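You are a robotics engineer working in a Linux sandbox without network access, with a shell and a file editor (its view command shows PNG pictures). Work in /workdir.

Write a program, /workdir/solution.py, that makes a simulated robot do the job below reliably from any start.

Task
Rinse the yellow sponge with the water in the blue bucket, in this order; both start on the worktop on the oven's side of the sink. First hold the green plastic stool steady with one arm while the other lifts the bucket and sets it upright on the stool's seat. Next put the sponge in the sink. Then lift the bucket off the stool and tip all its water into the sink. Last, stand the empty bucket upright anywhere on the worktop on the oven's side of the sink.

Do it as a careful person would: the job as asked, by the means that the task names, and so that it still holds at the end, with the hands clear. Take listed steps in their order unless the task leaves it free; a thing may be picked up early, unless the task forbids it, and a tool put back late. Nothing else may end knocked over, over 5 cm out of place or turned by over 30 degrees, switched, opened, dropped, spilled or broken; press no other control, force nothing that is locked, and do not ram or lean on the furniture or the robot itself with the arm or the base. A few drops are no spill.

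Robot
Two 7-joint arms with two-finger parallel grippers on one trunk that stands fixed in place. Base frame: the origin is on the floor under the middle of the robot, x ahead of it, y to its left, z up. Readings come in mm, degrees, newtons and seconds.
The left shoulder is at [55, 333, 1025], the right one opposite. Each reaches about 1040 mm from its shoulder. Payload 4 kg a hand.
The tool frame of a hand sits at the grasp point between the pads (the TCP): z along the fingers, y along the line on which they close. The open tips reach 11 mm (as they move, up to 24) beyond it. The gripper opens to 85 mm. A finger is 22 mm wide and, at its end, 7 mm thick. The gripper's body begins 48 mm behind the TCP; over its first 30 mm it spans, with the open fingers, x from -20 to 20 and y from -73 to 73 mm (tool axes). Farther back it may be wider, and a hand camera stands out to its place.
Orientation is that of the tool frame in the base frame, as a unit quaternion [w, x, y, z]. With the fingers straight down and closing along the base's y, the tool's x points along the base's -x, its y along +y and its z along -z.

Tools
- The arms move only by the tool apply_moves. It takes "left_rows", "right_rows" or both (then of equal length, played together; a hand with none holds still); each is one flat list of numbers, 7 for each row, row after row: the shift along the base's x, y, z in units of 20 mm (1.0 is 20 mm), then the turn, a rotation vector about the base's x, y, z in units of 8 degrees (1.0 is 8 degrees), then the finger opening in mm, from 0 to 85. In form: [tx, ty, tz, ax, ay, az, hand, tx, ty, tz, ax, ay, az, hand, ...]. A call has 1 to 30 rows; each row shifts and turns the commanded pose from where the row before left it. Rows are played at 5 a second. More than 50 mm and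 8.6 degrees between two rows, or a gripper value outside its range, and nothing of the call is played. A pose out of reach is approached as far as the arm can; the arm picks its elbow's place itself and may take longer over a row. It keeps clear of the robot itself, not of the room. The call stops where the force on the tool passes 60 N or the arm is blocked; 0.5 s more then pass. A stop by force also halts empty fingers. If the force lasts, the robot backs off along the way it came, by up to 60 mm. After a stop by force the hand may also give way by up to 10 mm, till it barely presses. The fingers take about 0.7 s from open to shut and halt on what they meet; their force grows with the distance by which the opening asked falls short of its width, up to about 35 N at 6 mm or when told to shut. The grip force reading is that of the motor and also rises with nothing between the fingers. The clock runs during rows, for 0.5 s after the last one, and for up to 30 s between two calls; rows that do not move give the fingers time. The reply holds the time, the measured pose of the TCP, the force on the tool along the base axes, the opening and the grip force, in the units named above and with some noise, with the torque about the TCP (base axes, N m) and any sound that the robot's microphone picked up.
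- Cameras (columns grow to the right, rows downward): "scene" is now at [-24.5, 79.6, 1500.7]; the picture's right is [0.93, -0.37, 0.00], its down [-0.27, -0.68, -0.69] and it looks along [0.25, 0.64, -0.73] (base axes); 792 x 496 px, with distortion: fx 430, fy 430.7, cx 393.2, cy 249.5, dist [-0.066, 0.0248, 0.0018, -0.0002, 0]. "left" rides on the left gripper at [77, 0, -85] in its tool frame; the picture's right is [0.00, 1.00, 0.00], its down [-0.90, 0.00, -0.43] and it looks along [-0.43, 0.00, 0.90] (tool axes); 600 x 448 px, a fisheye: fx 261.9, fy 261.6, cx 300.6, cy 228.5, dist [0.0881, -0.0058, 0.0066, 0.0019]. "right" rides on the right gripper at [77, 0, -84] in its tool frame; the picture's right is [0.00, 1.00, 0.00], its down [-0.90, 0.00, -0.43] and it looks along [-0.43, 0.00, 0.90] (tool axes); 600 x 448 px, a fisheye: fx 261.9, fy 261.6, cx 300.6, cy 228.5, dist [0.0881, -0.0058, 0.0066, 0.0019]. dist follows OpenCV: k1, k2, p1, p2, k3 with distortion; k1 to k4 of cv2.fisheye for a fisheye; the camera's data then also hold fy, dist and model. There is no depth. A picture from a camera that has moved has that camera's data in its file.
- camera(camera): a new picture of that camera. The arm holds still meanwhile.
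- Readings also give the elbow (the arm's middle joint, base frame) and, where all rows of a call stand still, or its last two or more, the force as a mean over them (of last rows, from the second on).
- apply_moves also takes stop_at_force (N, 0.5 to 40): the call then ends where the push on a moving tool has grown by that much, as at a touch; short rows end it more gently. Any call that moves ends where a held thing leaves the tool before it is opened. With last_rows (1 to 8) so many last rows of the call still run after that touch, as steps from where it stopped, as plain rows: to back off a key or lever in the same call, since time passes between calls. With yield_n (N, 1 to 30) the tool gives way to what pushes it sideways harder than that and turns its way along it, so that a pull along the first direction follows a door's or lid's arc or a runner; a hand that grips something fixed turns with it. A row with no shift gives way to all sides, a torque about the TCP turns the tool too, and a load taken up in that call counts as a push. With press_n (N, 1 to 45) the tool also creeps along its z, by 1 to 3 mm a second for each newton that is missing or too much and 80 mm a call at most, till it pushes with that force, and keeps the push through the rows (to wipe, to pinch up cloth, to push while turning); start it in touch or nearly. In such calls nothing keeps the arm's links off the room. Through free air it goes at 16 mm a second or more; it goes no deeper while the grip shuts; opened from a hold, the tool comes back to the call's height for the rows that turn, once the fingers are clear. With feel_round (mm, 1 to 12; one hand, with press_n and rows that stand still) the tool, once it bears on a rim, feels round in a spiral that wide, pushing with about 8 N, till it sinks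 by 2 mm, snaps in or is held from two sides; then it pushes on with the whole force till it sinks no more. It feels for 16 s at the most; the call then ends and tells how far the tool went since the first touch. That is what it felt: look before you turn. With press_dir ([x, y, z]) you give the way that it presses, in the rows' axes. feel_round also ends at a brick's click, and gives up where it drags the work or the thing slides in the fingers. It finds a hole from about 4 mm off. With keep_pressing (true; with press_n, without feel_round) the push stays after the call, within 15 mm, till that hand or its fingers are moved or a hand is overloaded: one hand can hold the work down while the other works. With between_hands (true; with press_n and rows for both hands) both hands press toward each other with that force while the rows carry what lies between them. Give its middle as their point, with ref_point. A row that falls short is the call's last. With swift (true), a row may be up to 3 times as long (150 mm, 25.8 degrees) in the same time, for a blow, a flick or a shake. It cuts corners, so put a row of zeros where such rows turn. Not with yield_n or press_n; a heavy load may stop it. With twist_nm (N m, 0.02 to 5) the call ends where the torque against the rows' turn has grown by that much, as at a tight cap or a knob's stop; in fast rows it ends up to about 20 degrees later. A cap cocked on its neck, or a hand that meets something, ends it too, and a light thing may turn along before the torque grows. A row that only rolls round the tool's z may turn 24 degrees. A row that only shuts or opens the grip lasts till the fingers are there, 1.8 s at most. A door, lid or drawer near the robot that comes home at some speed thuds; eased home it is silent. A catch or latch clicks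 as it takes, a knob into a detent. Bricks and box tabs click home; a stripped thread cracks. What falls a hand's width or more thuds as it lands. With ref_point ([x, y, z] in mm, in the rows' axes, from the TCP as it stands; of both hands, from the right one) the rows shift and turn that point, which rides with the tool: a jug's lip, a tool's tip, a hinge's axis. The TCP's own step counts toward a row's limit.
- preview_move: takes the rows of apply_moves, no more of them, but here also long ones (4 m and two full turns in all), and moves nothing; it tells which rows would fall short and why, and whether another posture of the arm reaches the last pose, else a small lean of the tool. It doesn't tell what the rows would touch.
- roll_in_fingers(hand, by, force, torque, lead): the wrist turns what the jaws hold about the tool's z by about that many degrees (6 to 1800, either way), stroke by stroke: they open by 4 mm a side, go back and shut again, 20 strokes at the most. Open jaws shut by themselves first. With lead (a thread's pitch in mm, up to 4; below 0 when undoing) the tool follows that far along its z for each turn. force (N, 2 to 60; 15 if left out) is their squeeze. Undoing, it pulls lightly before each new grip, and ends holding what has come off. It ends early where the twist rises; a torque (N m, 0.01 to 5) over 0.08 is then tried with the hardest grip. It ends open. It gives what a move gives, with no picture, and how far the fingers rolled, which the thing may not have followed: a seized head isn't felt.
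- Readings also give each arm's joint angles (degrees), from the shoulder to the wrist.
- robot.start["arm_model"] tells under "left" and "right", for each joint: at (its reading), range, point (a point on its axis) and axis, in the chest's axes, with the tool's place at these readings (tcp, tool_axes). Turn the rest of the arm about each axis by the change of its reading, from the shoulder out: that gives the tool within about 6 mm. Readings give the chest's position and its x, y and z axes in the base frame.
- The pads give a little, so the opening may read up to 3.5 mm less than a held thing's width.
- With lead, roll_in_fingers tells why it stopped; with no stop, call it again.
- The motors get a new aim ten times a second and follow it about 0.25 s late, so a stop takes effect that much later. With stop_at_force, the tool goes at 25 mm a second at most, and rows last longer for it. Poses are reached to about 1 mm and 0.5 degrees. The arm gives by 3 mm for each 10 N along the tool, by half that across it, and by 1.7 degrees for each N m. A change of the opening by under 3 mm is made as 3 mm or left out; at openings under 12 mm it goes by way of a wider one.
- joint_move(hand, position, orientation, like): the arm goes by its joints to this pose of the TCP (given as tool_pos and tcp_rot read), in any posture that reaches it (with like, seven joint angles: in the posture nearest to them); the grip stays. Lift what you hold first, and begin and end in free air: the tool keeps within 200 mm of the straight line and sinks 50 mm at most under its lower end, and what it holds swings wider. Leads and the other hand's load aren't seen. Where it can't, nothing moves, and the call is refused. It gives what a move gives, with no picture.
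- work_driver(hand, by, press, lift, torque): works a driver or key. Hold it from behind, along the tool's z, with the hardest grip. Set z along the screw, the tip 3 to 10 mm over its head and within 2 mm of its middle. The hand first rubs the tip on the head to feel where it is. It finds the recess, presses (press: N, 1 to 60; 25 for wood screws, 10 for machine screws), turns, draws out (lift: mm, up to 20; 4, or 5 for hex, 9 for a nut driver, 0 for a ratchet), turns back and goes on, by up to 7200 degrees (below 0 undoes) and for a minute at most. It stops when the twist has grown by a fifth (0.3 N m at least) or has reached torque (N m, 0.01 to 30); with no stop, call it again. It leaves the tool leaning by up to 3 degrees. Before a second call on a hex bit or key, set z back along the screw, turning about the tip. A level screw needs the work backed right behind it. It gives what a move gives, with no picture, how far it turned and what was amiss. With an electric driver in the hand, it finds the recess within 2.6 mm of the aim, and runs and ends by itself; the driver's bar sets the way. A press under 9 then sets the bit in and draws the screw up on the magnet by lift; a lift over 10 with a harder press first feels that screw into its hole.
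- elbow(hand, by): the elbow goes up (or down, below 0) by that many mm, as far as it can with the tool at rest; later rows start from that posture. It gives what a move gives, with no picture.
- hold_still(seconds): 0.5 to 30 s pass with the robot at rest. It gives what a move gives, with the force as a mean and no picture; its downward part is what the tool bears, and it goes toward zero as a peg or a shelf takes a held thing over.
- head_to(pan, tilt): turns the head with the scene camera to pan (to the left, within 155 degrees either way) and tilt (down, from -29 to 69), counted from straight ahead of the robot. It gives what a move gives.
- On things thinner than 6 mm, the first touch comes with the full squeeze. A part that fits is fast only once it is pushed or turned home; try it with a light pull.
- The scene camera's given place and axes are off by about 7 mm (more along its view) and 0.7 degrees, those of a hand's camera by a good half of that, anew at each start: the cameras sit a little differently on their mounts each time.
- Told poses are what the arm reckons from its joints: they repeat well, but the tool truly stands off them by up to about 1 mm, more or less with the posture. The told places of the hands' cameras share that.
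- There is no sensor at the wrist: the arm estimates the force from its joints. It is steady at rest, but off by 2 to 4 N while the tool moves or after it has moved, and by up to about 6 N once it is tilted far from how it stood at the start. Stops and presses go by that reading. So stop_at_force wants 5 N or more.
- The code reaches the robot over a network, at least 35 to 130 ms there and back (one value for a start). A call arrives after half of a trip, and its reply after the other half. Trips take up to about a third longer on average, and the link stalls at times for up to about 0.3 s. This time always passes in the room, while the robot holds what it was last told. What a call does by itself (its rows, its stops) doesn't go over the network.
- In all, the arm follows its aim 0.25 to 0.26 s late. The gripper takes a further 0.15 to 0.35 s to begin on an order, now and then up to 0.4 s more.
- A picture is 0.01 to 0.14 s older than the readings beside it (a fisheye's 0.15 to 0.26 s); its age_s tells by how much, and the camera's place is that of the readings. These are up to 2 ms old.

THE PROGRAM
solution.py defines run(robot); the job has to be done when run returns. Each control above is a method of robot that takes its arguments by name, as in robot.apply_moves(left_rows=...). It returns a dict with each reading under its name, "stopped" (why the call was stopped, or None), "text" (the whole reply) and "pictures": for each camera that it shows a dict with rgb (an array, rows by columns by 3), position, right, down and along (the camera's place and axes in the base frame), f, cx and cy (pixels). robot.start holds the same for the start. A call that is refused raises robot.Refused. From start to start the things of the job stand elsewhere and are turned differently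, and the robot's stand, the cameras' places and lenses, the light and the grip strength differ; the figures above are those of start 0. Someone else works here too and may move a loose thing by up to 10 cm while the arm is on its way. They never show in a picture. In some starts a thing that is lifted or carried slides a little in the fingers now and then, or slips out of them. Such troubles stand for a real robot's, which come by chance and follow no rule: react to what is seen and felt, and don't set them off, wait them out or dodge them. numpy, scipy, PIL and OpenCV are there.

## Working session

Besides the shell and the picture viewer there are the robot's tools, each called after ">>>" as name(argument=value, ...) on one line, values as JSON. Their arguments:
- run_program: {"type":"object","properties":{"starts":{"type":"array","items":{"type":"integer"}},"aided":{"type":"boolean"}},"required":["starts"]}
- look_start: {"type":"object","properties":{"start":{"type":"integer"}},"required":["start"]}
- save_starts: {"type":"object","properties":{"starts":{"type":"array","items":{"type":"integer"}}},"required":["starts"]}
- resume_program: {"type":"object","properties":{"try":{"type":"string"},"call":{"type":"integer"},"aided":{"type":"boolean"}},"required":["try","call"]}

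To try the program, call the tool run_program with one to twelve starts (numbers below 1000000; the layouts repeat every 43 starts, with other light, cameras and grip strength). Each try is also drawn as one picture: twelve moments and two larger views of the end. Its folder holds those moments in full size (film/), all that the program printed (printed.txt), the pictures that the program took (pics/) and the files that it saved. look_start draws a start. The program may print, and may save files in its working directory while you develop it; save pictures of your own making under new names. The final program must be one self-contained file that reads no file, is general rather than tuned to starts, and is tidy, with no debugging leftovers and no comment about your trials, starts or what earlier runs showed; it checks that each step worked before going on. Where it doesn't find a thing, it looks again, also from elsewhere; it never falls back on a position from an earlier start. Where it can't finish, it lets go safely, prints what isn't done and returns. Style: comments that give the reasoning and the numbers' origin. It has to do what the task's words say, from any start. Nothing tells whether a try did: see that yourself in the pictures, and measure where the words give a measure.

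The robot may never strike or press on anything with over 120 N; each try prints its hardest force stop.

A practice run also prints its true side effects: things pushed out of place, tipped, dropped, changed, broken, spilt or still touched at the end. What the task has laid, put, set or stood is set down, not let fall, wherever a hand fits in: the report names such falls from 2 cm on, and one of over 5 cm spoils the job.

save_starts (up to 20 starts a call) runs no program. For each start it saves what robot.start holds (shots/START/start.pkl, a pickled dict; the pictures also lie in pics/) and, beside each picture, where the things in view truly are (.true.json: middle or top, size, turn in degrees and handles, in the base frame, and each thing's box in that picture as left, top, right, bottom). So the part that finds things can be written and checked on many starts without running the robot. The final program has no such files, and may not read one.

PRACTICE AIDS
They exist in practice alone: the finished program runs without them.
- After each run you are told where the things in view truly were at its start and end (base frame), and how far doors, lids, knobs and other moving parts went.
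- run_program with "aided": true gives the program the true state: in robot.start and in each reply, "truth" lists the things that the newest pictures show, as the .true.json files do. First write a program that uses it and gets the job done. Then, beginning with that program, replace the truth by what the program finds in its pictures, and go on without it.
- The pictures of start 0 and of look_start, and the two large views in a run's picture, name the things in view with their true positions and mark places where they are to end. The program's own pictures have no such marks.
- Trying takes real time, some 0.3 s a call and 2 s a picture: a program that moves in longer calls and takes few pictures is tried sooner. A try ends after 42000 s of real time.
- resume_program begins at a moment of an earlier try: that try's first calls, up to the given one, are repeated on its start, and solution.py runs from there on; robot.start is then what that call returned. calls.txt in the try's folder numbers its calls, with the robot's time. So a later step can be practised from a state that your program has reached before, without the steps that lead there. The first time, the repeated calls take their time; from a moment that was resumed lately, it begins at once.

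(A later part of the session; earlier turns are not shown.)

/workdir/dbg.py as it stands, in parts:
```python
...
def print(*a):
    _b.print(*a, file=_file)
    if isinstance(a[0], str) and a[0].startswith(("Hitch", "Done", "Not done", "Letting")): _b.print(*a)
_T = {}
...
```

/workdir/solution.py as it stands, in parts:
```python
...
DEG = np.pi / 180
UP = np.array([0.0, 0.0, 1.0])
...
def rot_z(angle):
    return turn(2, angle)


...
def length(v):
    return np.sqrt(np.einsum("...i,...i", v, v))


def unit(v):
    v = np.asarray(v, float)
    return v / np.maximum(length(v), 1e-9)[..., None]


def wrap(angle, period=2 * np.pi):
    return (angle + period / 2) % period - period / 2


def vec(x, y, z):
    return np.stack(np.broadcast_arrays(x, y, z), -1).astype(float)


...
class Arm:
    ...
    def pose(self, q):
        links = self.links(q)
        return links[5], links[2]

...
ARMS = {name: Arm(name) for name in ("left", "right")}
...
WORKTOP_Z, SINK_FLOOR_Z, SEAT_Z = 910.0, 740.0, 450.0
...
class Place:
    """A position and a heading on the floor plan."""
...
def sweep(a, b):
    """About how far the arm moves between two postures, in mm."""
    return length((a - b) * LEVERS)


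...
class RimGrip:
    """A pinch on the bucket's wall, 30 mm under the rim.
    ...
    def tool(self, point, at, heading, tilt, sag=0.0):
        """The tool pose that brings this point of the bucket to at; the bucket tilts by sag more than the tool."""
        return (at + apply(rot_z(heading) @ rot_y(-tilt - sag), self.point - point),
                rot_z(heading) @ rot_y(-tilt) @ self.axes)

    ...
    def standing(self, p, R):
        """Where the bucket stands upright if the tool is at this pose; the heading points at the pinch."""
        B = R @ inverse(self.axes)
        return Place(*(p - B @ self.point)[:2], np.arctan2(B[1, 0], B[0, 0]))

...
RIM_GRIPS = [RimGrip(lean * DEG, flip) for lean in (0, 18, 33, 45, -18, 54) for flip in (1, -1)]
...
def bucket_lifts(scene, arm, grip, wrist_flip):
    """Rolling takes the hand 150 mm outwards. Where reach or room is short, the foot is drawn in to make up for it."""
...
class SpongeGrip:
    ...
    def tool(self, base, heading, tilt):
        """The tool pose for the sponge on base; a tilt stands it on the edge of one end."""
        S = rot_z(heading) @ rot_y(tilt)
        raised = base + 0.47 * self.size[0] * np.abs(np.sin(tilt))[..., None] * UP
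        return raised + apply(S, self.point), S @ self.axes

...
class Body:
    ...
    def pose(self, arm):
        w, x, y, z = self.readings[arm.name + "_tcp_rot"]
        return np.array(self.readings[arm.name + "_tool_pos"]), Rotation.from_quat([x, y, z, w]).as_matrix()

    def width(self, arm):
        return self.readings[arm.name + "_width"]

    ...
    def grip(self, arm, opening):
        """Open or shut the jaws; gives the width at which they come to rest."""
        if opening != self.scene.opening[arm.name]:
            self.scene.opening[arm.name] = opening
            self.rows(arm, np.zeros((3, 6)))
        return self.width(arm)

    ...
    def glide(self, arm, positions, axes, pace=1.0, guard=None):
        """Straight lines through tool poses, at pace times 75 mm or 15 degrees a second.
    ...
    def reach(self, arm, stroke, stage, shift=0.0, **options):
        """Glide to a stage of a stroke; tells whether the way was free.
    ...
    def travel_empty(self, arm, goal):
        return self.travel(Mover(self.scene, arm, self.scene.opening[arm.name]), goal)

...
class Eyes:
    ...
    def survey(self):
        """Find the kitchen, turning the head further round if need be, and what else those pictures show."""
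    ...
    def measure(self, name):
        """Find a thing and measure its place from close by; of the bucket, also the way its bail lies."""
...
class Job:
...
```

```bash
cd /workdir && cat src/10_arms.py src/20_room.py
```

```text
from collections import namedtuple
from dataclasses import dataclass, replace
from itertools import islice

import numpy as np
import cv2
from scipy import ndimage
from scipy.optimize import least_squares, minimize
from scipy.spatial.transform import Rotation

# ----------------------------------------------------------------------------
# Small geometry helpers. Lengths are in mm and angles in radians; all of them
# work on stacks of vectors or matrices.
# ----------------------------------------------------------------------------
DEG = np.pi / 180
UP = np.array([0.0, 0.0, 1.0])


def turn(axis, angle):
    """Rotation matrices about the x (0), y (1) or z (2) axis."""
    i, j = (axis + 1) % 3, (axis + 2) % 3
    R = np.zeros(np.shape(angle) + (3, 3))
    R[..., axis, axis] = 1
    R[..., i, i] = R[..., j, j] = np.cos(angle)
    R[..., j, i] = np.sin(angle)
    R[..., i, j] = -R[..., j, i]
    return R


def rot_y(angle):
    return turn(1, angle)


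def rot_z(angle):
    return turn(2, angle)


def inverse(R):
    return np.swapaxes(R, -1, -2)


def apply(R, v):
    return (R @ np.asarray(v, float)[..., None])[..., 0]


def length(v):
    return np.sqrt(np.einsum("...i,...i", v, v))


def unit(v):
    v = np.asarray(v, float)
    return v / np.maximum(length(v), 1e-9)[..., None]


def wrap(angle, period=2 * np.pi):
    return (angle + period / 2) % period - period / 2


def vec(x, y, z):
    return np.stack(np.broadcast_arrays(x, y, z), -1).astype(float)


def ring(radius, z, count):
    a = np.arange(count) * 2 * np.pi / count
    return vec(radius * np.cos(a), radius * np.sin(a), z)


def lattice(*axes):
    return np.stack(np.meshgrid(*axes), -1).reshape(-1, len(axes))


def axes_from(z, x):
    """The frame with this z axis whose x axis lies nearest to the given one."""
    z = unit(z)
    x = unit(x - z * np.sum(x * z, -1, keepdims=True))
    return np.stack([x, np.cross(z, x), z], -1)


# ----------------------------------------------------------------------------
# The arms. Link lengths, offsets and ranges are those of
# robot.start["arm_model"], turned back to the zero posture.
# ----------------------------------------------------------------------------
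UPPER_ARM, FOREARM, HAND = 420.8, 314.4, 309.5
Q_LOW = np.array([-175, -126, -175, 2, -175, -117, -175]) * DEG
Q_HIGH = np.array([175, 126, 175, 145, 175, 117, 175]) * DEG
HALF_TURN = np.diag([-1.0, -1.0, 1.0])
# N m with which the upper arm, the forearm and the hand, each with all beyond it, weigh on the shoulder
# when level (from the usual masses of such an arm), and the sum at which the shoulder's motor gives way.
LINK_MOMENTS, SHOULDER_STRENGTH = np.array([22.3, 10.5, 4.0]), 39.0

# Spheres that cover the links, as seen in the cameras: (distance along the
# link, radius) for the arm and (x, y, z, radius) in the tool frame for the hand.
UPPER_SPHERES = np.array([[90, 60], [150, 52], [210, 48], [270, 52], [335, 60], [421, 70]], float)
FORE_SPHERES = np.array([[75, 58], [130, 48], [180, 42], [225, 42], [265, 48], [314, 55]], float)
HAND_SPHERES = np.array([
    [0, 0, -262, 48], [0, 0, -220, 41], [0, 0, -180, 41], [0, 0, -140, 44], [0, 0, -100, 42],
    [55, 26, -158, 26], [55, -26, -158, 26], [78, 0, -95, 25], [48, 0, -105, 22], [-45, 0, -100, 22],
], float)
HAND_PART, FINGER_PART = slice(12, 22), slice(22, 30)       # in the list of Arm.spheres


def finger_spheres(opening):
    """Pads, links and knuckles; the tips advance by 13 mm as the jaws shut."""
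    half, ahead = opening / 2, 13 * (1 - (opening / 85) ** 2)
    one = np.array([[0, half + 5, ahead + 1, 11], [0, half + 7, ahead - 18, 13],
                    [0, 0.85 * half + 19, ahead - 42, 20], [0, 0.45 * half + 33, -70, 24]])
    return np.concatenate([one, one * [1, -1, 1, 1]])


class Arm:
    """Kinematics of one arm; the two are mirror images of each other."""

    def __init__(self, name):
        self.name = name
        self.side = s = 1 if name == "left" else -1
        self.shoulder = np.array([60.0, 330.0 * s, 1024.8])
        self.signs = np.array([-s, 1, s, 1, s, 1, s])

    def links(self, q):
        """Upper-arm, forearm and tool axes, then elbow, wrist and TCP."""
        a = q * self.signs
        upper = rot_z(a[..., 0]) @ rot_y(a[..., 1])
        twisted = upper @ rot_z(a[..., 2])
        fore = twisted @ rot_y(a[..., 3])
        tool = fore @ rot_z(a[..., 4]) @ rot_y(a[..., 5]) @ rot_z(a[..., 6] + np.pi)
        elbow = self.shoulder + 11.8 * self.side * upper[..., 1] + UPPER_ARM * upper[..., 2]
        wrist = elbow - 12.8 * self.side * twisted[..., 1] + FOREARM * fore[..., 2]
        return upper, fore, tool, elbow, wrist, wrist + HAND * tool[..., 2]

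    def pose(self, q):
        links = self.links(q)
        return links[5], links[2]

    def strain(self, q, weight):
        """The torque on the joint that lifts the upper arm, with this weight (N) in the hand."""
        upper, fore, tool, _, _, tcp = self.links(q)
        moment = np.stack([upper[..., 2], fore[..., 2], tool[..., 2]], -1) @ LINK_MOMENTS
        moment += weight * (tcp - self.shoulder) / 1000
        return np.abs(np.sum(np.cross(moment, UP) * upper[..., 1], -1))

    def _wrist_angles(self, fore, R, flip):
        M = inverse(fore) @ R @ HALF_TURN
        return (np.arctan2(flip * M[..., 1, 2], flip * M[..., 0, 2]),
                flip * np.arccos(np.clip(M[..., 2, 2], -1, 1)),
                np.arctan2(flip * M[..., 2, 1], -flip * M[..., 2, 0]))

    def with_tool_axes(self, q, R):
        """The same shoulder and elbow, with the wrist bent to give the tool these axes."""
        out = q.copy()
        angles = self._wrist_angles(self.links(q)[1], R, np.where(q[..., 5] < 0, -1, 1))
        out[..., 4:] = np.stack(angles, -1) * self.signs[4:]
        return out

    def solve(self, p, R, swivel, shoulder_flip, wrist_flip):
        """Joints for a tool pose; out of reach, the arm stretches towards it.

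        swivel turns the elbow about the shoulder-wrist line (0 is elbow up).
        The 12 mm link offsets are worked in by iteration.
        """
        wrist, offset = p - HAND * R[..., 2], 0.0
        for _ in range(4):
            span = wrist - self.shoulder - offset
            dist = length(span)
            n = span / dist[..., None]
            top = unit(UP - n * n[..., 2:])
            out = top * np.cos(swivel)[..., None] + np.cross(n, top) * np.sin(swivel)[..., None]
            c = np.clip((UPPER_ARM ** 2 + dist ** 2 - FOREARM ** 2) / (2 * UPPER_ARM * dist), -1, 1)
            u = n * c[..., None] + out * np.sqrt(1 - c * c)[..., None]
            a1 = np.arctan2(shoulder_flip * u[..., 1], shoulder_flip * u[..., 0])
            a2 = shoulder_flip * np.arccos(np.clip(u[..., 2], -1, 1))
            upper = rot_z(a1) @ rot_y(a2)
            f = apply(inverse(upper), unit(span - UPPER_ARM * u))
            a3, a4 = np.arctan2(f[..., 1], f[..., 0]), np.arccos(np.clip(f[..., 2], -1, 1))
            twisted = upper @ rot_z(a3)
            offset = self.side * (11.8 * upper[..., 1] - 12.8 * twisted[..., 1])
        q = np.stack([a1, a2, a3, a4, *self._wrist_angles(twisted @ rot_y(a4), R, wrist_flip)], -1)
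        return q * self.signs

    def swivel(self, q):
        upper, fore = self.links(q)[:2]
        n = unit(UPPER_ARM * upper[..., 2] + FOREARM * fore[..., 2])
        top = unit(UP - n * n[..., 2:])
        return np.arctan2(np.sum(upper[..., 2] * np.cross(n, top), -1), np.sum(upper[..., 2] * top, -1))

    def like(self, q, p, R):
        """Joints for this tool pose in the same kind of posture as q."""
        return self.solve(p, R, self.swivel(q), np.where(q[..., 1] < 0, -1, 1), np.where(q[..., 5] < 0, -1, 1))

    def spheres(self, q, opening):
        """Centres and radii: 6 on the upper arm, 6 on the forearm, 10 on the hand, 8 on the fingers."""
        upper, fore, tool, elbow, _, tcp = self.links(q)
        hand = np.concatenate([HAND_SPHERES, finger_spheres(opening)])
        centres = np.concatenate([
            self.shoulder + 6 * self.side * upper[..., None, :, 1] + UPPER_SPHERES[:, :1] * upper[..., None, :, 2],
            elbow[..., None, :] + FORE_SPHERES[:, :1] * fore[..., None, :, 2]
            - 12.8 * self.side * fore[..., None, :, 1],
            tcp[..., None, :] + hand[:, :3] @ inverse(tool)], -2)
        return centres, np.concatenate([UPPER_SPHERES[:, 1], FORE_SPHERES[:, 1], hand[:, 3]])


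def joint_room(q):
    return np.minimum(q - Q_LOW, Q_HIGH - q).min(-1)


ARMS = {name: Arm(name) for name in ("left", "right")}


def other_arm(arm):
    return ARMS["left" if arm.name == "right" else "right"]


# ----------------------------------------------------------------------------
# Shapes of the things, measured in rectified camera pictures. Where they stand
# is found anew in every run.
# ----------------------------------------------------------------------------
WORKTOP_Z, SINK_FLOOR_Z, SEAT_Z = 910.0, 740.0, 450.0
SINK_HALF = np.array([222.0, 176.0])            # the bowl's opening
BUCKET_HEIGHT, RIM_RADIUS, BASE_RADIUS = 265.0, 138.0, 100.0
SEAT_HALF = 143.0
SPONGE_SIZES = [(95, 65, 32), (95, 32, 65), (65, 32, 95)]       # lying flat, on its side, on end


def leg_half_width(z):
    """Half the stool's width over its splayed legs, at height z."""
    return 178 - 0.092 * z


def with_radius(points, radius):
    return np.c_[points, np.full(len(points), float(radius))]


# The bucket as spheres, from the middle of its base. The top ring takes in the bail.
BUCKET_TOP = np.concatenate([with_radius(ring(127, 245, 24), 25), with_radius(ring(72, 195, 10), 60)])
BUCKET_SPHERES = np.concatenate([BUCKET_TOP, [[0, 0, 130, 118]], with_radius(ring(62, 55, 9), 48),
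                                 with_radius(ring(88, 12, 16), 15)])


class Place:
    """A position and a heading on the floor plan."""

    def __init__(self, x, y, yaw=0.0):
        self.origin, self.yaw = np.array([x, y, 0.0]), float(yaw)
        self.axes = rot_z(self.yaw)

    def to_base(self, points):
        return np.asarray(points, float) @ self.axes.T + self.origin

    def to_local(self, points):
        return (points - self.origin) @ self.axes

    def gap(self, other):
        return float(length(self.origin - other.origin))


def boxes(*rows):
    """Rows of (low corner, high corner, rounding radius)."""
    return np.array([[*low, *high, radius] for low, high, radius in rows], float)


ROBOT_BOXES = boxes(
    ((-80, -457, 690), (160, 457, 740), 0),         # mounting plate
    ((0, 0, 0), (0, 0, 640), 90),                   # column
    ((-200, -200, 0), (200, 200, 140), 0),          # its foot
    ((-55, 0, 740), (-55, 0, 1420), 28),            # mast
    ((-45, 0, 1520), (-45, 0, 1540), 100))          # head, at any pan

# The kitchen's frame: origin under the middle of the sink, x to the right along
# the worktop, y towards the wall.
COUNTER_BOXES = boxes(
    ((-963, -299, 0), (-222, 400, 913), 0), ((222, -299, 0), (1240, 400, 913), 0),      # round the sink
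    ((-222, -299, 0), (222, -176, 913), 0), ((-222, 176, 0), (222, 400, 913), 0),
    ((-222, -176, 0), (222, 176, 740), 0), ((-963, -317, 875), (1240, -280, 913), 0),   # its floor, front edge
    ((-800, -332, 330), (-560, -280, 835), 0), ((-60, -332, 540), (60, -280, 740), 0),  # handles
    ((650, -332, 650), (1240, -280, 850), 0))
KITCHEN_BOXES = boxes(
    ((-2500, 298, 0), (2500, 900, 2500), 0), ((1240, -2500, 0), (2000, 900, 2500), 0),  # walls
    ((-2500, -2500, -100), (2500, 900, 0), 0), ((850, -900, 0), (1240, -300, 450), 0),  # floor, bin
    ((-2500, -2500, 0), (2500, -1560, 2500), 0),    # table, chairs and rack across the room
    ((-2000, -520, 0), (-1010, 400, 1310), 0),      # oven with its handles
    ((270, 80, 1350), (1300, 400, 1650), 0), ((340, 130, 1190), (430, 400, 1350), 0),   # shelf, bracket
    ((440, -260, 910), (1240, 400, 980), 0), ((440, 30, 910), (1240, 400, 1180), 0),    # things right of the sink
    ((-10, 225, 910), (65, 245, 1050), 22))         # tap body and lever
_arc = np.linspace(0, np.pi, 13)
TAP_SPHERES = with_radius(np.concatenate([
    vec(0, 235, np.arange(1060, 1160, 25)), vec(0, 140 + 95 * np.cos(_arc), 1160 + 95 * np.sin(_arc)),
    [[0, 45, 1142]]]), 18)
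STOOL_BOXES = boxes(((-128, -128, 350), (128, 128, 432), 18), ((-145, -145, 200), (145, 145, 330), 15),
                    ((-165, -165, 0), (165, 165, 190), 15))
ANY_STOOL = boxes(((-2000, -2000, 0), (2000, 2000, SEAT_Z), 0))
ANY_BUCKET = boxes(((-800, -370, WORKTOP_Z), (-230, 290, WORKTOP_Z + BUCKET_HEIGHT), 0))
ORIGIN = Place(0, 0)


class Solid:
    """An obstacle: rounded boxes and spheres in the frame of a Place."""

    def __init__(self, place, box_rows=(), spheres=None):
        self.place, self.boxes, self.spheres = place, np.float32(box_rows), spheres

    def distance(self, points):
        p = self.place.to_local(points).reshape(-1, 3).astype(np.float32)
        best = np.full(len(p), 1e4, np.float32)
        x, y, z = np.ascontiguousarray(p.T)
        for x0, y0, z0, x1, y1, z1, radius in self.boxes:
            d2 = (x - x.clip(x0, x1)) ** 2 + (y - y.clip(y0, y1)) ** 2 + (z - z.clip(z0, z1)) ** 2
            np.minimum(best, np.sqrt(d2) - radius, out=best)
        if self.spheres is not None:
            c, r = np.float32(self.spheres[:, :3]), np.float32(self.spheres[:, 3:])
            d2 = (c * c).sum(1)[:, None] - 2 * c @ p.T + (p * p).sum(1)
            np.minimum(best, (np.sqrt(np.abs(d2)) - r).min(0), out=best)
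        return best.reshape(points.shape[:-1])


def arm_base(arm):
    x, y, z = arm.shoulder
    return Solid(ORIGIN, boxes(((x, y, 740), (x, y, z - 40), 50), ((x, y, z), (x, y, z), 66)))


def arm_solid(arm, q, opening):
    if q is None:
        return arm_base(arm)
    centres, radii = arm.spheres(q, opening)
    return Solid(ORIGIN, arm_base(arm).boxes, np.c_[centres, radii])


def standing_bucket(place, z):
    rows = [with_radius(ring(126, z + 240, 30), 28), with_radius(ring(70, z + 205, 10), 62),
            with_radius(ring(60, z + 150, 12), 68), with_radius(ring(55, z + 55, 10), 55)]
    return Solid(place, spheres=np.concatenate(rows))


@dataclass
class Scene:
    """What is known of the room, and how the arms stand. A thing not yet found is None."""
    q: dict
    opening: dict
    kitchen: Place = None
    stool: Place = None
    sponge: Place = None        # its heading runs along its length
    bucket: Place = None        # its heading points at the resting bail
    stool_z: float = 0.0
    sponge_z: float = WORKTOP_Z
    bucket_z: float = WORKTOP_Z
    sponge_size: tuple = SPONGE_SIZES[0]
    bare_from: float = -610.0       # the kitchen's x up to which the bowl and the scale may stand
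    reserved: np.ndarray = None     # spheres round space that is to be kept free

    def height(self, name):
        """Of what the thing stands on."""
        return getattr(self, name + "_z")

    def put(self, name, place, z):
        setattr(self, name, place)
        setattr(self, name + "_z", z)

    def with_arm(self, arm, q, opening=85):
        """A copy in which the arm stands otherwise, or with q None is out of the way."""
        return replace(self, q={**self.q, arm.name: q}, opening={**self.opening, arm.name: opening})

    def without_arms(self):
        return replace(self, q=dict.fromkeys(ARMS))

    def robot_spheres(self):
        """Both arms with their stands and the plate, to blank them out of pictures."""
        rows = [with_radius(vec(*lattice((-30, 40, 110), np.arange(-410, 411, 41)).T, 715), 58)]
        for name, arm in ARMS.items():
            rows.append(np.column_stack(arm.spheres(self.q[name], self.opening[name])))
            rows.append(with_radius(arm.shoulder - np.arange(0, 280, 40)[:, None] * UP, 60))
        return np.concatenate(rows)

    def solids(self, arm):
        """Everything that this arm could hit, by name."""
        other = other_arm(arm)
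        bowl_and_scale = boxes(((-963, -10, 910), (self.bare_from, 400, 1025), 0),
                               ((-963, -303, 910), (self.bare_from - 15, 400, 930), 0))
        solids = {"robot": Solid(ORIGIN, ROBOT_BOXES), "counter": Solid(self.kitchen, COUNTER_BOXES),
                  "kitchen": Solid(self.kitchen, np.r_[KITCHEN_BOXES, bowl_and_scale], TAP_SPHERES),
                  "arm": arm_solid(other, self.q[other.name], self.opening[other.name])}
        # Till a thing is found, all the space where it might stand counts as taken.
        solids["stool"] = Solid(self.stool, STOOL_BOXES) if self.stool else Solid(ORIGIN, ANY_STOOL)
        solids["bucket"] = (standing_bucket(self.bucket, self.bucket_z) if self.bucket
                            else Solid(self.kitchen, ANY_BUCKET))
        if self.reserved is not None:
            solids["reserved"] = Solid(ORIGIN, spheres=self.reserved)
        return solids


class Mover:
    """One arm, with what it holds, among obstacles: tells how much room a posture has.

    load: spheres in the tool frame, of a weight in N. without: solids left out. near: solids that the
    fingers and the load may touch, each with the mm by which the rest of the hand may come closer
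    than to others. level: the direction in the tool frame that has to keep pointing up.
    """
    MM_PER_RADIAN = 5 / DEG             # a joint 6 degrees from its end counts like 30 mm of room,
    MM_PER_NM = 20                      # and so do 1.5 N m of strength over the 1 that moving takes
    LEVEL_SLACK = 15 * DEG              # which leaves the load 8 degrees of sway at 35 mm of room

    def __init__(self, scene, arm, opening, load=None, weight=0.0, without=(), near=None, level=None):
        self.arm, self.opening, self.load, self.weight = arm, opening, load, weight
        self.near, self.level = near or {}, level
        self.solids = {name: solid for name, solid in scene.solids(arm).items() if name not in without}
        self.base = arm_base(arm)

    def rooms(self, q):
        """On a last axis: the room of the arm, of its load, and to the limits of joints, strength and sway."""
        flat = q.reshape(-1, 7)
        parts = [self._rooms(flat[i:i + 400]) for i in range(0, len(flat), 400)]
        return np.concatenate(parts or [[]]).reshape(q.shape[:-1] + (3,))

    def room(self, q):
        return self.rooms(q).min(-1)

    def spheres(self, q):
        centres, radii = self.arm.spheres(q, self.opening)
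        if self.load is None:
            return centres, radii
        # Heights are known much better than places, so a load may pass 15 mm lower.
        p, R = self.arm.pose(q)
        load = p[..., None, :] + self.load[:, :3] @ inverse(R) + 15 * UP
        return np.concatenate([centres, load], -2), np.r_[radii, self.load[:, 3]]

    def swept(self, path):
        """Spheres round the space that the arm and its load take at these postures."""
        centres, radii = self.spheres(np.array(path))
        return np.c_[centres.reshape(-1, 3), np.tile(radii, len(path))]

    def _rooms(self, q):
        centres, radii = self.spheres(q)
        gaps = np.full(centres.shape[:2], 1e4)
        gaps[:, 6:] = self.base.distance(centres[:, 6:])
        for name, solid in self.solids.items():
            distances = solid.distance(centres)
            if name in self.near:
                distances[:, HAND_PART] += self.near[name]
                distances[:, FINGER_PART.start:] = 1e4
            np.minimum(gaps, distances, out=gaps)
        # The hand against its own upper arm, and the load against the forearm too.
        for own, first in ((slice(0, 5), HAND_PART.start + 1), (slice(5, 11), FINGER_PART.stop)):
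            distances = length(centres[:, own, None] - centres[:, None, first:]) - radii[own, None]
            gaps[:, first:] = np.minimum(gaps[:, first:], distances.min(1))
        arm_gaps, load_gaps = np.split(gaps - radii, [FINGER_PART.stop], 1)
        play = joint_room(q) * self.MM_PER_RADIAN
        if self.weight:
            play = np.minimum(play, (SHOULDER_STRENGTH - 1 - self.arm.strain(q, self.weight)) * self.MM_PER_NM)
        if self.level is not None:
            sway = np.arccos(np.clip(self.arm.pose(q)[1][:, 2] @ self.level, -1, 1))
            play = np.minimum(play, (self.LEVEL_SLACK - sway) * self.MM_PER_RADIAN)
        return np.c_[arm_gaps.min(1), load_gaps.min(1, initial=1e4), play]

    def levelled(self, q):
        """The postures with the wrist bent so that the load hangs as it should."""
        if self.level is None:
            return q
        R = self.arm.pose(q)[1]
        up = apply(R, self.level)
        back = unit(np.cross(up, UP)) * np.arccos(np.clip(up[..., 2:], -1, 1))
        return self.arm.with_tool_axes(q, Rotation.from_rotvec(back).as_matrix() @ R)
```

```bash
cd /workdir && cat t38.py && python3 t38.py 2>&1 | tail -80; cat x7.py; ls runs
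```

```text
import re,glob,sys
L=[(l,f) for l in (0,18,33,45,-18,54) for f in (1,-1)]
rows=[]
for f in sorted(glob.glob(sys.argv[1] if len(sys.argv)>1 else 'runs/0[2-9]*/log.txt')):
    g=None
    for l in open(f):
        m=re.search(r'PLAN (hold|pour).*grip (\d+)',l)
        if m: g=(m[1],int(m[2]))
        w=re.search(r' w ([\d.]+)',l); t=re.search(r' t(\d+)',l)
        if ' grip 0 ' in l: w0=w[1]
        if ' reach 4 ' in l: w1=w[1]; t1=t and t[1]
        if ' reach 3 7' in l: e3=re.search(r'off \[.*?(-?\d+)\]',l)[1]; t3=t and t[1]; w3=w[1]
        if ' reach 1 14' in l: e1=re.search(r'off \[.*?(-?\d+)\]',l)[1]
        if '== set_bucket_down' in l and g: rows.append((L[g[1]],g[0],f[5:-8],'w',w0,w1,w3,'t',t1,t3,'extra',e3,e1))
for r in sorted(rows): print(*r)
(-18, -1) hold 021_start74 w 14.5 8.4 7.6 t 36 44 extra 27 26
(-18, -1) hold 025_start59 w 15.1 8.4 9.5 t 37 40 extra 16 16
(-18, 1) hold 025_start123 w 9.1 7.9 7.9 t 38 40 extra 19 20
(-18, 1) hold 025_start85 w 13.2 12.8 8.0 t 31 37 extra 7 4
(-18, 1) pour 021_start80 w 13.6 13.6 6.8 t 31 31 extra -2 3
(-18, 1) pour 025_start123 w 13.2 7.2 6.7 t 37 34 extra 1 3
(18, -1) hold 021_start44 w 14.1 6.8 6.8 t 35 35 extra 4 5
(18, -1) hold 021_start80 w 10.3 7.9 7.3 t 36 36 extra 5 5
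(18, -1) hold 023_start49 w 13.9 8.3 6.8 t 37 36 extra 5 6
(18, -1) hold 023_start54 w 11.6 6.8 7.3 t 36 35 extra 1 4
(18, -1) hold 023_start57 w 14.0 8.5 8.8 t 36 37 extra 8 6
(18, -1) hold 023_start60 w 13.1 12.9 8.1 t 30 37 extra 7 8
(18, -1) pour 020_start8 w 15.6 8.4 8.4 t 36 34 extra 4 4
(18, -1) pour 021_start44 w 9.1 8.4 7.6 t 37 37 extra 13 12
(18, -1) pour 023_start91 w 13.7 7.6 7.6 t 37 38 extra 13 11
(18, 1) hold 023_start43 w 13.6 7.6 7.6 t 38 41 extra 21 20
(18, 1) hold 023_start62 w 9.5 8.4 8.4 t 37 35 extra 3 4
(18, 1) hold 023_start65 w 9.3 8.4 8.7 t 37 38 extra 13 12
(18, 1) pour 020_start30 w 13.1 7.7 7.7 t 36 32 extra -1 3
(18, 1) pour 021_start70 w 13.6 7.5 7.5 t 37 37 extra 8 8
(18, 1) pour 023_start43 w 14.0 7.1 6.9 t 36 35 extra 2 2
(33, -1) hold 020_start42 w 16.8 8.8 8.8 t 37 36 extra 4 4
(33, -1) hold 020_start8 w 14.7 14.7 8.1 t 29 37 extra 5 5
(33, -1) hold 021_start47 w 10.0 8.4 8.4 t 39 37 extra 5 5
(33, -1) hold 021_start84 w 15.8 7.9 7.9 t 35 33 extra 1 2
(33, -1) hold 023_start75 w 13.5 14.3 12.7 t 31 30 extra -4 3
(33, -1) hold 025_start61 w 14.4 7.2 6.4 t 36 35 extra 2 3
(33, -1) hold 025_start66 w 15.2 7.9 7.9 t 38 36 extra 5 4
(33, -1) hold 025_start67 w 15.6 8.5 8.5 t 37 35 extra 3 4
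(33, -1) hold 025_start81 w 14.7 8.4 8.4 t 39 37 extra 5 3
(33, -1) pour 021_start29 w 10.5 8.9 8.9 t 37 35 extra 2 2
(33, -1) pour 021_start47 w 16.4 9.2 9.6 t 39 40 extra 17 16
(33, -1) pour 021_start47 w 9.2 8.0 8.0 t 37 35 extra 3 3
(33, -1) pour 021_start84 w 15.5 7.9 6.9 t 35 34 extra 2 2
(33, -1) pour 023_start49 w 8.3 7.7 7.7 t 38 33 extra 0 3
(33, -1) pour 023_start75 w 7.3 6.8 6.8 t 36 32 extra -2 3
(33, -1) pour 025_start67 w 9.5 8.5 8.5 t 35 33 extra 0 2
(33, 1) hold 020_start30 w 8.3 7.7 7.7 t 37 35 extra 2 4
(33, 1) hold 020_start30 w 9.9 8.3 8.3 t 38 37 extra 5 4
(33, 1) hold 021_start56 w 16.1 8.4 8.4 t 36 34 extra 2 2
(33, 1) hold 021_start70 w 8.8 8.8 8.8 t 37 36 extra 5 5
(33, 1) hold 025_start53 w 7.6 7.2 7.2 t 37 34 extra 0 2
(33, 1) hold 025_start63 w 16.4 9.0 9.0 t 37 35 extra 3 2
(33, 1) hold 025_start78 w 14.7 8.0 8.0 t 38 37 extra 6 4
(33, 1) pour 021_start56 w 9.6 8.4 8.4 t 35 34 extra 1 2
(33, 1) pour 021_start74 w 14.5 7.6 8.0 t 37 41 extra 23 20
(33, 1) pour 023_start60 w 13.1 7.6 7.6 t 38 34 extra 0 3
(33, 1) pour 023_start62 w 8.4 7.6 7.6 t 37 34 extra 0 2
(33, 1) pour 023_start65 w 9.9 8.4 8.4 t 38 36 extra 5 4
(33, 1) pour 025_start53 w 7.6 7.2 6.8 t 37 32 extra -3 2
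(33, 1) pour 025_start59 w 10.4 9.2 9.2 t 39 38 extra 9 8
(33, 1) pour 025_start61 w 13.6 13.2 6.8 t 30 31 extra -3 1
(33, 1) pour 025_start63 w 14.8 8.2 6.2 t 36 35 extra 2 3
(33, 1) pour 025_start78 w 14.7 8.0 8.0 t 38 35 extra 6 4
(33, 1) pour 025_start81 w 7.7 6.6 6.3 t 36 34 extra 0 1
(33, 1) pour 025_start85 w 7.6 7.2 6.8 t 35 33 extra -2 1
(45, -1) hold 021_start48 w 12.1 9.9 9.7 t 40 38 extra 3 4
(45, -1) hold 023_start91 w 11.2 9.1 8.0 t 38 40 extra 11 11
(45, -1) pour 020_start42 w 11.2 9.5 8.0 t 39 43 extra 18 15
(45, -1) pour 023_start53 w 10.8 8.5 5.2 t 52 45 extra 42 -9
(45, 1) hold 020_start28 w 12.4 10.0 10.0 t 40 39 extra 5 2
(45, 1) hold 025_start71 w 12.2 9.7 10.4 t 41 42 extra 8 4
(45, 1) pour 020_start28 w 12.0 10.0 9.6 t 39 38 extra 3 1
(45, 1) pour 023_start54 w 13.2 10.0 9.2 t 42 38 extra 30 30
(45, 1) pour 024_start57 w 9.5 8.5 8.0 t 39 46 extra 20 20
(45, 1) pour 025_start66 w 11.9 9.9 10.6 t 41 39 extra 9 7
(45, 1) pour 025_start71 w 10.4 7.9 7.9 t 39 38 extra 5 5
(54, -1) hold 021_start29 w 13.2 10.5 10.5 t 41 41 extra 4 7
(54, -1) hold 023_start53 w 12.8 10.8 10.8 t 45 43 extra 7 12

def run(robot):
    j = Job(robot); b = j.body; sc = j.scene
    j.eyes.survey(); j.eyes.measure("bucket")
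    arm = ARMS["left"]
    def true():
        t = _T["bucket"]; return Place(*t["centre"][:2], (t["yaw"] - 90) * DEG)
    sc.bucket = true(); g = RIM_GRIPS[3]
    s = min([s for f in (1, -1) for s in bucket_lifts(sc, arm, g, f) if s.score > 20], key=lambda s: 0.01 * sweep(s.q[0], sc.q["left"]) - s.score)
    h0 = g.standing(s.p[1], s.R[1]).yaw
    b.grip(arm, 36); b.travel_empty(arm, s.q[0]); b.reach(arm, s, 1)
    def probe(lean, depth, dh, push=False, pic=False):
        g = RimGrip(lean * DEG, -1); g.point = vec(133.5 - 0.12 * (depth - 30), 0, 265 - depth)
        P = true(); p, R = g.tool(np.zeros(3), P.origin + WORKTOP_Z * UP, h0 + dh * DEG, 0.0)
        b.grip(arm, 36); b.glide(arm, [p], [R], pace=2); b.grip(arm, 0)
        r = b.readings; Q = true(); d = b.pose(arm)[0] - Q.origin
        out = "IN #%d lean %d depth %d from bail %d: w %.1f g %.1f radius %.1f (want %.1f) dyaw %.0f F %s" % (b._n, lean, depth, wrap(h0 + dh * DEG - P.yaw) / DEG, b.width(arm), r["left_grasp_force"], length(d[:2]), g.point[0], wrap(Q.yaw - P.yaw) / DEG, np.round(np.array(r["left_ft_force"]) @ rot_z(h0 + dh * DEG), 1).tolist())
        if pic: b.call("camera", camera="left")
        if push:
            for k in (5, 10):
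                b.glide(arm, [p + k * apply(rot_z(h0 + dh * DEG), g.WALL)], [R], pace=0.15)
                out += " | push %d went %.1f Fz %.1f w %.1f" % (k, p[2] - b.pose(arm)[0][2], r["left_ft_force"][2], b.width(arm))
        print(out)
    for depth in (-10, 0, 8, 16, 22, 26, 30, 35, 40): probe(0, depth, 0, push=depth in (-10, 8, 22, 30), pic=depth in (8, 30, 40))
    for dh in (4, 8, 12, 16, 20, 24, 28): probe(0, 30, dh, push=dh in (8, 16), pic=dh in (8, 16))
    for depth in (22, 30, 35, 40): probe(18, depth, 0, pic=depth in (30, 40), push=depth <= 30)
005_start1
006_start12
007_start12
008_start32
009_start32
009_start40
010_start36
011_start36
012_start3
013_start26
013_start6
014_start3
014_start9
015_start9
016_start1
016_start15
016_start2
016_start21
016_start29
016_start7
017_start7
018_start7
019_start13
020_start28
020_start29
020_start30
020_start42
020_start8
021_start29
021_start44
021_start47
021_start48
021_start56
021_start70
021_start74
021_start80
021_start84
022_start47
023_start43
023_start49
023_start53
023_start54
023_start57
023_start59
023_start60
023_start62
023_start63
023_start65
023_start75
023_start91
024_start57
025_start123
025_start53
025_start57
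025_start59
025_start61
025_start63
025_start66
025_start67
025_start71
025_start78
025_start81
025_start85
026_start57
027_start57
028_start57
```

```bash
cd /workdir && cat runs/027*/log.txt | grep -v "reach\|sight" | cut -c1-170 | tail -90
```

```text
   kitchen [768, 810] 0.8 None
   bucket [341, 600] y0 stool [475, 103] y36
   kitchen [773, 795] -0.5 ('err', [1, 2])
   heading 0 lead 6.4
  13.2 #3 measured bucket [341, 598] y0 err [-1, -2] -4 | b [342, 600, 1042] y4 t0 st [482, 108] 128 sp [323, 1027, 926]
  15.4 #4  grip 36 F [-1.6, 0.2, -0.3] w 36.0 q [-16, -13, 27, 67, 0, 99, 18] | b [342, 600, 1042] y4 t0 st [482, 108] 128 sp [323, 1027, 926]
  24.5 #9  grip 0 F [0.4, 1.5, 3.6] w 7.5 q [-25, 26, 78, 65, -32, 112, 44] | b [341, 600, 1042] y3 t0 st [482, 108] 128 sp [323, 1027, 926]
IN #9 lean 0 depth -10 from bail 132: w 7.5 g 23.2 radius 138.2 (want 138.3) dyaw -1 F [0.7, -1.4, 3.6] | push 5 went -1.6 Fz 16.8 w 7.5 | push 10 went -1.5 Fz 39.8 w 7.5
  30.0 #12  grip 36 F [-0.6, 0.0, 0.5] w 36.0 q [-25, 25, 77, 65, -31, 112, 44] | b [340, 599, 1042] y2 t0 st [482, 108] 128 sp [323, 1027, 926]
  32.3 #14  grip 0 F [0.6, 2.1, 1.6] w 8.8 q [-24, 26, 76, 71, -30, 108, 46] | b [335, 596, 1042] y-1 t0 st [482, 108] 128 sp [323, 1027, 926]
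IN #14 lean 0 depth 0 from bail 133: w 8.8 g 23.0 radius 131.9 (want 137.1) dyaw -4 F [1.0, -1.9, 1.6]
  33.8 #15  grip 36 F [-0.1, 0.6, 0.9] w 36.5 q [-23, 25, 77, 71, -29, 107, 46] | b [334, 595, 1042] y-1 t0 st [482, 108] 128 sp [323, 1027, 926]
  36.3 #17  grip 0 F [-1.4, 0.2, 1.1] w 8.5 q [-23, 24, 77, 70, -30, 108, 45] | b [331, 595, 1042] y-2 t0 st [482, 108] 128 sp [323, 1027, 926]
IN #17 lean 0 depth 8 from bail 137: w 8.5 g 22.7 radius 133.9 (want 136.1) dyaw -1 F [1.2, 0.8, 1.1] | push 5 went -0.4 Fz 13.4 w 8.8 | push 10 went 6.6 Fz 19.3 w 8.5
  41.5 #21  grip 36 F [-1.9, 0.9, 0.5] w 36.0 q [-22, 24, 78, 72, -30, 106, 46] | b [329, 593, 1042] y-4 t0 st [482, 108] 128 sp [323, 1027, 926]
  43.9 #23  grip 0 F [0.5, -2.2, -0.5] w 8.0 q [-20, 24, 79, 74, -28, 105, 46] | b [325, 596, 1042] y-3 t0 st [482, 108] 128 sp [323, 1027, 926]
IN #23 lean 0 depth 16 from bail 140: w 8.0 g 20.8 radius 130.0 (want 135.2) dyaw 1 F [-1.9, 1.3, -0.5]
  45.7 #24  grip 36 F [-2.1, -0.4, 1.0] w 36.0 q [-20, 24, 79, 74, -27, 104, 46] | b [325, 596, 1042] y-4 t0 st [482, 108] 128 sp [323, 1027, 926]
  48.2 #26  grip 0 F [0.6, -1.4, 2.4] w 8.0 q [-22, 24, 78, 74, -29, 106, 47] | b [324, 597, 1042] y-4 t0 st [482, 108] 128 sp [323, 1027, 926]
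IN #26 lean 0 depth 22 from bail 139: w 8.0 g 22.6 radius 131.8 (want 134.5) dyaw -1 F [-1.4, 0.6, 2.4] | push 5 went -0.4 Fz 12.8 w 8.5 | push 10 went 5.2 Fz 24.1 w 7.5
  53.0 #29  grip 36 F [-2.2, 0.1, 0.1] w 36.0 q [-21, 23, 78, 75, -28, 103, 46] | b [323, 599, 1042] y-3 t0 st [482, 108] 128 sp [323, 1027, 926]
  55.5 #31  grip 0 F [0.4, -2.6, 1.9] w 14.0 q [-21, 24, 78, 76, -27, 102, 47] | b [323, 600, 1042] y-3 t0 st [482, 108] 128 sp [323, 1027, 926]
IN #31 lean 0 depth 26 from bail 139: w 14.0 g 22.7 radius 132.5 (want 134.0) dyaw 0 F [-2.1, 1.6, 1.9]
  57.0 #32  grip 36 F [-2.2, 0.9, 0.2] w 35.5 q [-21, 24, 78, 76, -27, 102, 46] | b [322, 601, 1042] y-3 t0 st [482, 108] 128 sp [323, 1027, 926]
  59.7 #34  grip 0 F [1.5, -1.0, 0.4] w 6.8 q [-23, 24, 77, 75, -28, 104, 47] | b [321, 601, 1042] y-3 t0 st [482, 108] 128 sp [323, 1027, 926]
IN #34 lean 0 depth 30 from bail 139: w 6.8 g 22.0 radius 129.7 (want 133.5) dyaw 0 F [-1.8, -0.3, 0.4] | push 5 went 0.4 Fz 11.3 w 6.8 | push 10 went 0.9 Fz 30.1 w 7.2
  65.3 #38  grip 36 F [-1.1, -0.3, -0.3] w 36.5 q [-24, 24, 76, 75, -28, 104, 47] | b [319, 603, 1042] y-3 t0 st [482, 108] 128 sp [323, 1027, 926]
  67.7 #40  grip 0 F [-0.4, -1.0, 4.9] w 14.5 q [-20, 23, 77, 79, -26, 99, 46] | b [319, 603, 1042] y-3 t0 st [482, 108] 128 sp [323, 1027, 926]
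IN #40 lean 0 depth 35 from bail 139: w 14.5 g 22.6 radius 130.7 (want 132.9) dyaw 0 F [-0.4, 1.0, 4.9]
  69.4 #41  grip 36 F [-1.1, -0.1, 4.0] w 36.0 q [-20, 23, 77, 79, -26, 99, 46] | b [319, 603, 1042] y-3 t0 st [482, 108] 128 sp [323, 1027, 926]
  71.9 #43  grip 0 F [-1.0, -1.3, 0.4] w 14.0 q [-23, 24, 76, 77, -28, 102, 47] | b [318, 603, 1042] y-3 t0 st [482, 108] 128 sp [323, 1027, 926]
IN #43 lean 0 depth 40 from bail 139: w 14.0 g 22.9 radius 131.9 (want 132.3) dyaw 0 F [-0.2, 1.6, 0.4]
  73.5 #45  grip 36 F [-1.6, -0.8, -0.2] w 36.8 q [-23, 24, 76, 77, -28, 102, 47] | b [318, 603, 1042] y-3 t0 st [482, 108] 128 sp [323, 1027, 926]
  76.0 #47  grip 0 F [-1.0, -2.3, 1.6] w 7.5 q [-22, 22, 77, 77, -27, 103, 44] | b [317, 605, 1042] y-3 t0 st [482, 108] 128 sp [323, 1027, 926]
IN #47 lean 0 depth 30 from bail 143: w 7.5 g 21.9 radius 130.5 (want 133.5) dyaw 0 F [-0.7, 2.4, 1.6]
  77.7 #48  grip 36 F [-2.0, -0.8, -0.5] w 36.5 q [-21, 22, 78, 77, -26, 102, 44] | b [317, 606, 1042] y-3 t0 st [482, 108] 128 sp [323, 1027, 926]
  80.2 #50  grip 0 F [-2.4, -1.6, 0.7] w 8.5 q [-20, 21, 79, 78, -26, 102, 41] | b [316, 607, 1042] y-2 t0 st [482, 108] 128 sp [323, 1027, 926]
IN #50 lean 0 depth 30 from bail 147: w 8.5 g 21.8 radius 131.1 (want 133.5) dyaw 1 F [1.0, 2.7, 0.7] | push 5 went 0.3 Fz 11.5 w 8.5 | push 10 went 0.7 Fz 30.3 w 8.8
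  85.5 #54  grip 36 F [-2.5, -0.3, 1.2] w 36.0 q [-20, 21, 80, 78, -27, 102, 42] | b [316, 608, 1042] y-2 t0 st [482, 108] 128 sp [323, 1027, 926]
  88.0 #56  grip 0 F [-0.9, -0.1, 0.0] w 16.5 q [-14, 20, 84, 83, -24, 98, 36] | b [316, 608, 1042] y-2 t0 st [482, 108] 128 sp [323, 1027, 926]
IN #56 lean 0 depth 30 from bail 150: w 16.5 g 22.5 radius 132.4 (want 133.5) dyaw 0 F [0.7, 0.6, 0.0]
  89.6 #57  grip 36 F [-1.2, -1.1, 0.8] w 36.0 q [-14, 21, 84, 83, -24, 98, 35] | b [316, 608, 1042] y-2 t0 st [482, 108] 128 sp [323, 1027, 926]
  92.0 #59  grip 0 F [-1.1, 2.3, 0.8] w 7.5 q [-16, 19, 84, 82, -25, 101, 33] | b [313, 608, 1043] y-3 t0 st [482, 108] 128 sp [323, 1027, 926]
IN #59 lean 0 depth 30 from bail 154: w 7.5 g 21.9 radius 130.4 (want 133.5) dyaw -1 F [2.0, -1.5, 0.8] | push 5 went 0.7 Fz 11.1 w 7.5 | push 10 went 2.6 Fz 23.3 w 8.0
  98.2 #63  grip 36 F [-1.1, 0.0, -0.4] w 36.5 q [-16, 19, 84, 82, -25, 100, 33] | b [309, 604, 1042] y-6 t0 st [482, 108] 128 sp [323, 1027, 926]
 100.7 #65  grip 0 F [-2.6, -0.5, 0.5] w 14.5 q [-5, 13, 85, 88, -17, 93, 25] | b [309, 604, 1042] y-6 t0 st [482, 108] 128 sp [323, 1027, 926]
IN #65 lean 0 depth 30 from bail 161: w 14.5 g 22.5 radius 130.8 (want 133.5) dyaw -1 F [2.2, 1.5, 0.5]
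 102.3 #66  grip 36 F [0.5, -1.2, 1.4] w 36.0 q [-5, 13, 85, 87, -17, 93, 25] | b [309, 604, 1042] y-6 t0 st [482, 108] 128 sp [323, 1027, 926]
 104.6 #68  grip 0 F [-1.9, -2.7, 0.5] w 8.5 q [-2, 10, 88, 87, -17, 95, 20] | b [307, 605, 1042] y-5 t0 st [482, 108] 128 sp [323, 1027, 926]
IN #68 lean 0 depth 30 from bail 166: w 8.5 g 21.2 radius 130.5 (want 133.5) dyaw 1 F [0.9, 3.2, 0.5]
 106.3 #69  grip 36 F [-0.6, 0.3, 0.6] w 36.0 q [-3, 11, 88, 86, -17, 95, 20] | b [307, 606, 1042] y-5 t0 st [482, 108] 128 sp [323, 1027, 926]
 108.9 #71  grip 0 F [1.2, 1.0, 1.4] w 8.8 q [5, 8, 94, 88, -16, 94, 14] | b [306, 606, 1042] y-6 t0 st [482, 108] 128 sp [323, 1027, 926]
IN #71 lean 0 depth 30 from bail 169: w 8.8 g 21.5 radius 131.1 (want 133.5) dyaw -1 F [-0.9, -1.3, 1.4]
 110.7 #72  grip 36 F [-1.5, -1.4, 1.8] w 36.5 q [6, 8, 95, 88, -15, 94, 14] | b [306, 606, 1042] y-6 t0 st [482, 108] 128 sp [323, 1027, 926]
 115.1 #74  grip 0 F [-2.5, -0.9, 0.5] w 8.5 q [20, -3, 99, 90, -14, 79, 34] | b [305, 607, 1042] y-5 t0 st [482, 108] 128 sp [323, 1027, 926]
IN #74 lean 18 depth 22 from bail 142: w 8.5 g 22.1 radius 132.0 (want 134.5) dyaw 1 F [1.2, 2.4, 0.5] | push 5 went -0.4 Fz 14.0 w 8.8 | push 10 went 6.6 Fz 21.7 w 7.5
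 120.9 #77  grip 36 F [-1.7, 0.8, 0.2] w 36.0 q [17, 0, 98, 91, -14, 77, 34] | b [306, 610, 1042] y-4 t0 st [482, 108] 128 sp [323, 1027, 926]
 123.3 #79  grip 0 F [-2.9, 0.1, 2.3] w 14.0 q [20, -4, 98, 93, -11, 75, 33] | b [306, 611, 1042] y-4 t0 st [482, 108] 128 sp [323, 1027, 926]
IN #79 lean 18 depth 30 from bail 141: w 14.0 g 22.9 radius 132.6 (want 133.5) dyaw 1 F [2.2, 1.9, 2.3] | push 5 went 7.2 Fz -5.5 w 14.0 | push 10 went 8.8 Fz -3.5 w 14.0
 127.1 #83  grip 36 F [-1.2, 0.4, 0.1] w 35.5 q [22, -4, 100, 92, -11, 75, 32] | b [309, 612, 1042] y-4 t0 st [482, 108] 128 sp [323, 1027, 926]
 129.7 #85  grip 0 F [-2.0, 0.4, 1.1] w 14.0 q [24, -5, 100, 91, -10, 75, 30] | b [309, 612, 1042] y-4 t0 st [482, 108] 128 sp [323, 1027, 926]
IN #85 lean 18 depth 35 from bail 140: w 14.0 g 22.8 radius 133.1 (want 132.9) dyaw 0 F [1.7, 1.1, 1.1]
 131.4 #86  grip 36 F [-2.4, -1.0, 1.0] w 35.5 q [24, -5, 100, 92, -10, 75, 30] | b [309, 612, 1042] y-4 t0 st [482, 108] 128 sp [323, 1027, 926]
 133.9 #88  grip 0 F [-1.3, -0.9, 1.5] w 14.0 q [24, -6, 100, 92, -10, 74, 30] | b [309, 612, 1042] y-4 t0 st [482, 108] 128 sp [323, 1027, 926]
IN #88 lean 18 depth 40 from bail 140: w 14.0 g 23.4 radius 132.5 (want 132.3) dyaw 0 F [0.3, 1.5, 1.5]
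```

```bash
cd /workdir
cat > x8.py <<'E'

def run(robot):
    j = Job(robot); b = j.body; sc = j.scene
    j.eyes.survey(); j.eyes.measure("bucket")
    arm = ARMS["left"]
    def true():
        t = _T["bucket"]; return Place(*t["centre"][:2], (t["yaw"] - 90) * DEG)
    sc.bucket = true(); g = RIM_GRIPS[5]
    s = min([s for f in (1, -1) for s in bucket_lifts(sc, arm, g, f) if s.score > 20], key=lambda s: 0.01 * sweep(s.q[0], sc.q["left"]) - s.score)
    h0 = g.standing(s.p[1], s.R[1]).yaw
    b.grip(arm, 36); b.travel_empty(arm, s.q[0]); b.reach(arm, s, 1)
    def probe(lean, depth, dr, dh, wall=0.12):
        RimGrip.WALL = unit([-wall, 0, -1])
        g = RimGrip(lean * DEG, -1); g.point = vec(133.5 + dr - 0.12 * (depth - 30), 0, 265 - depth)
        P = true(); p, R = g.tool(np.zeros(3), P.origin + WORKTOP_Z * UP, h0 + dh * DEG, 0.0)
        b.grip(arm, 36); b.glide(arm, [p], [R], pace=2); b.grip(arm, 0)
        r = b.readings; Q = true(); d = b.pose(arm)[0] - Q.origin
        print("IN #%d lean %d depth %d dr %d wall %.2f from bail %d: w %.1f g %.1f radius %.1f (want %.1f) F %s T %s" % (b._n, lean, depth, dr, wall, wrap(h0 + dh * DEG - P.yaw) / DEG, b.width(arm), r["left_grasp_force"], length(d[:2]), g.point[0], np.round(np.array(r["left_ft_force"]) @ rot_z(h0 + dh * DEG), 1).tolist(), np.round(np.array(r["left_torque"]) @ rot_z(h0 + dh * DEG), 2).tolist()))
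    for depth, dr, wall in ((30, 0, .12), (30, -3, .12), (30, -6, .12), (30, 3, .12), (27, -3, .12), (24, -3, .12), (30, -3, .16), (30, -3, .08)):
        for dh in (-6, -2, 2, 6): probe(33, depth, dr, dh, wall)
    for depth, dr in ((30, 0), (30, -3), (27, -3), (24, -3)):
        for dh in (-6, -2, 2, 6): probe(18, depth, dr, dh)
E
cat src/*.py dbg.py x8.py > solution.py
```

```text
(no output)
```

>>> run_program(starts=[57], aided=true)

```text
start 57: the program ran to its end; ended at 231 s after 149 calls; force stops 0; side effects: bucket is still touched; bucket was dragged, not carried; picture: runs/029_start57/film.png
truly, at the start (base frame, mm): plastic stool middle [482.0, 108.0, 225.0], turned 128.0 degrees; bucket middle [342.0, 600.0, 1042.0], turned 94.0 degrees; green stool seat top [482.0, 108.0, 450.0], turned 128.0 degrees; sponge middle [323.0, 1027.0, 926.0]; sink bowl inside top [772.0, 793.0, 740.0], turned 0.0 degrees; sink bowl middle [772.0, 794.0, 752.0], turned 0.0 degrees; bucket handle middle [475.0, 608.0, 1148.0], turned to 93.0 degrees (shut 93.0, open -93.0); kitchen scale tare button middle [85.0, 574.0, 929.0], slid to -0.0 (shut 0.0, open 2.0); kitchen scale middle [30.0, 660.0, 919.0], turned 0.0 degrees
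truly, at the end (base frame, mm): plastic stool middle [482.0, 108.0, 225.0], turned 128.0 degrees; bucket middle [401.0, 599.0, 1044.0], turned 127.0 degrees; green stool seat top [482.0, 108.0, 450.0], turned 128.0 degrees; sponge middle [323.0, 1027.0, 926.0]; sink bowl inside top [772.0, 793.0, 740.0], turned 0.0 degrees; sink bowl middle [772.0, 794.0, 752.0], turned 0.0 degrees; left baking unit worktop top [144.0, 788.0, 910.0], turned 0.0 degrees; bucket handle middle [507.0, 679.0, 1148.0], turned to 93.0 degrees (shut 93.0, open -93.0); kitchen scale tare button middle [85.0, 574.0, 929.0], slid to -0.0 (shut 0.0, open 2.0); kitchen scale middle [30.0, 660.0, 919.0], turned 0.0 degrees; steel mixing bowl middle [50.0, 930.0, 965.0], turned 180.0 degrees; top baking unit drawer middle [106.0, 725.0, 787.0], slid to 0.0 (shut 0.0, open 475.0)
truly, parts that move: bucket handle turns from 93 (shut) to -93 (open) degrees: 93 at the start, 93 to 93 on the way, 93 at the end; kitchen scale tare button slides from 0 (shut) to 2 (open) mm: -0 at the start, -0 to -0 on the way, -0 at the end; top baking unit drawer slides from 0 (shut) to 475 (open) mm: 0 at the start, 0 to 0 on the way, 0 at the end
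```

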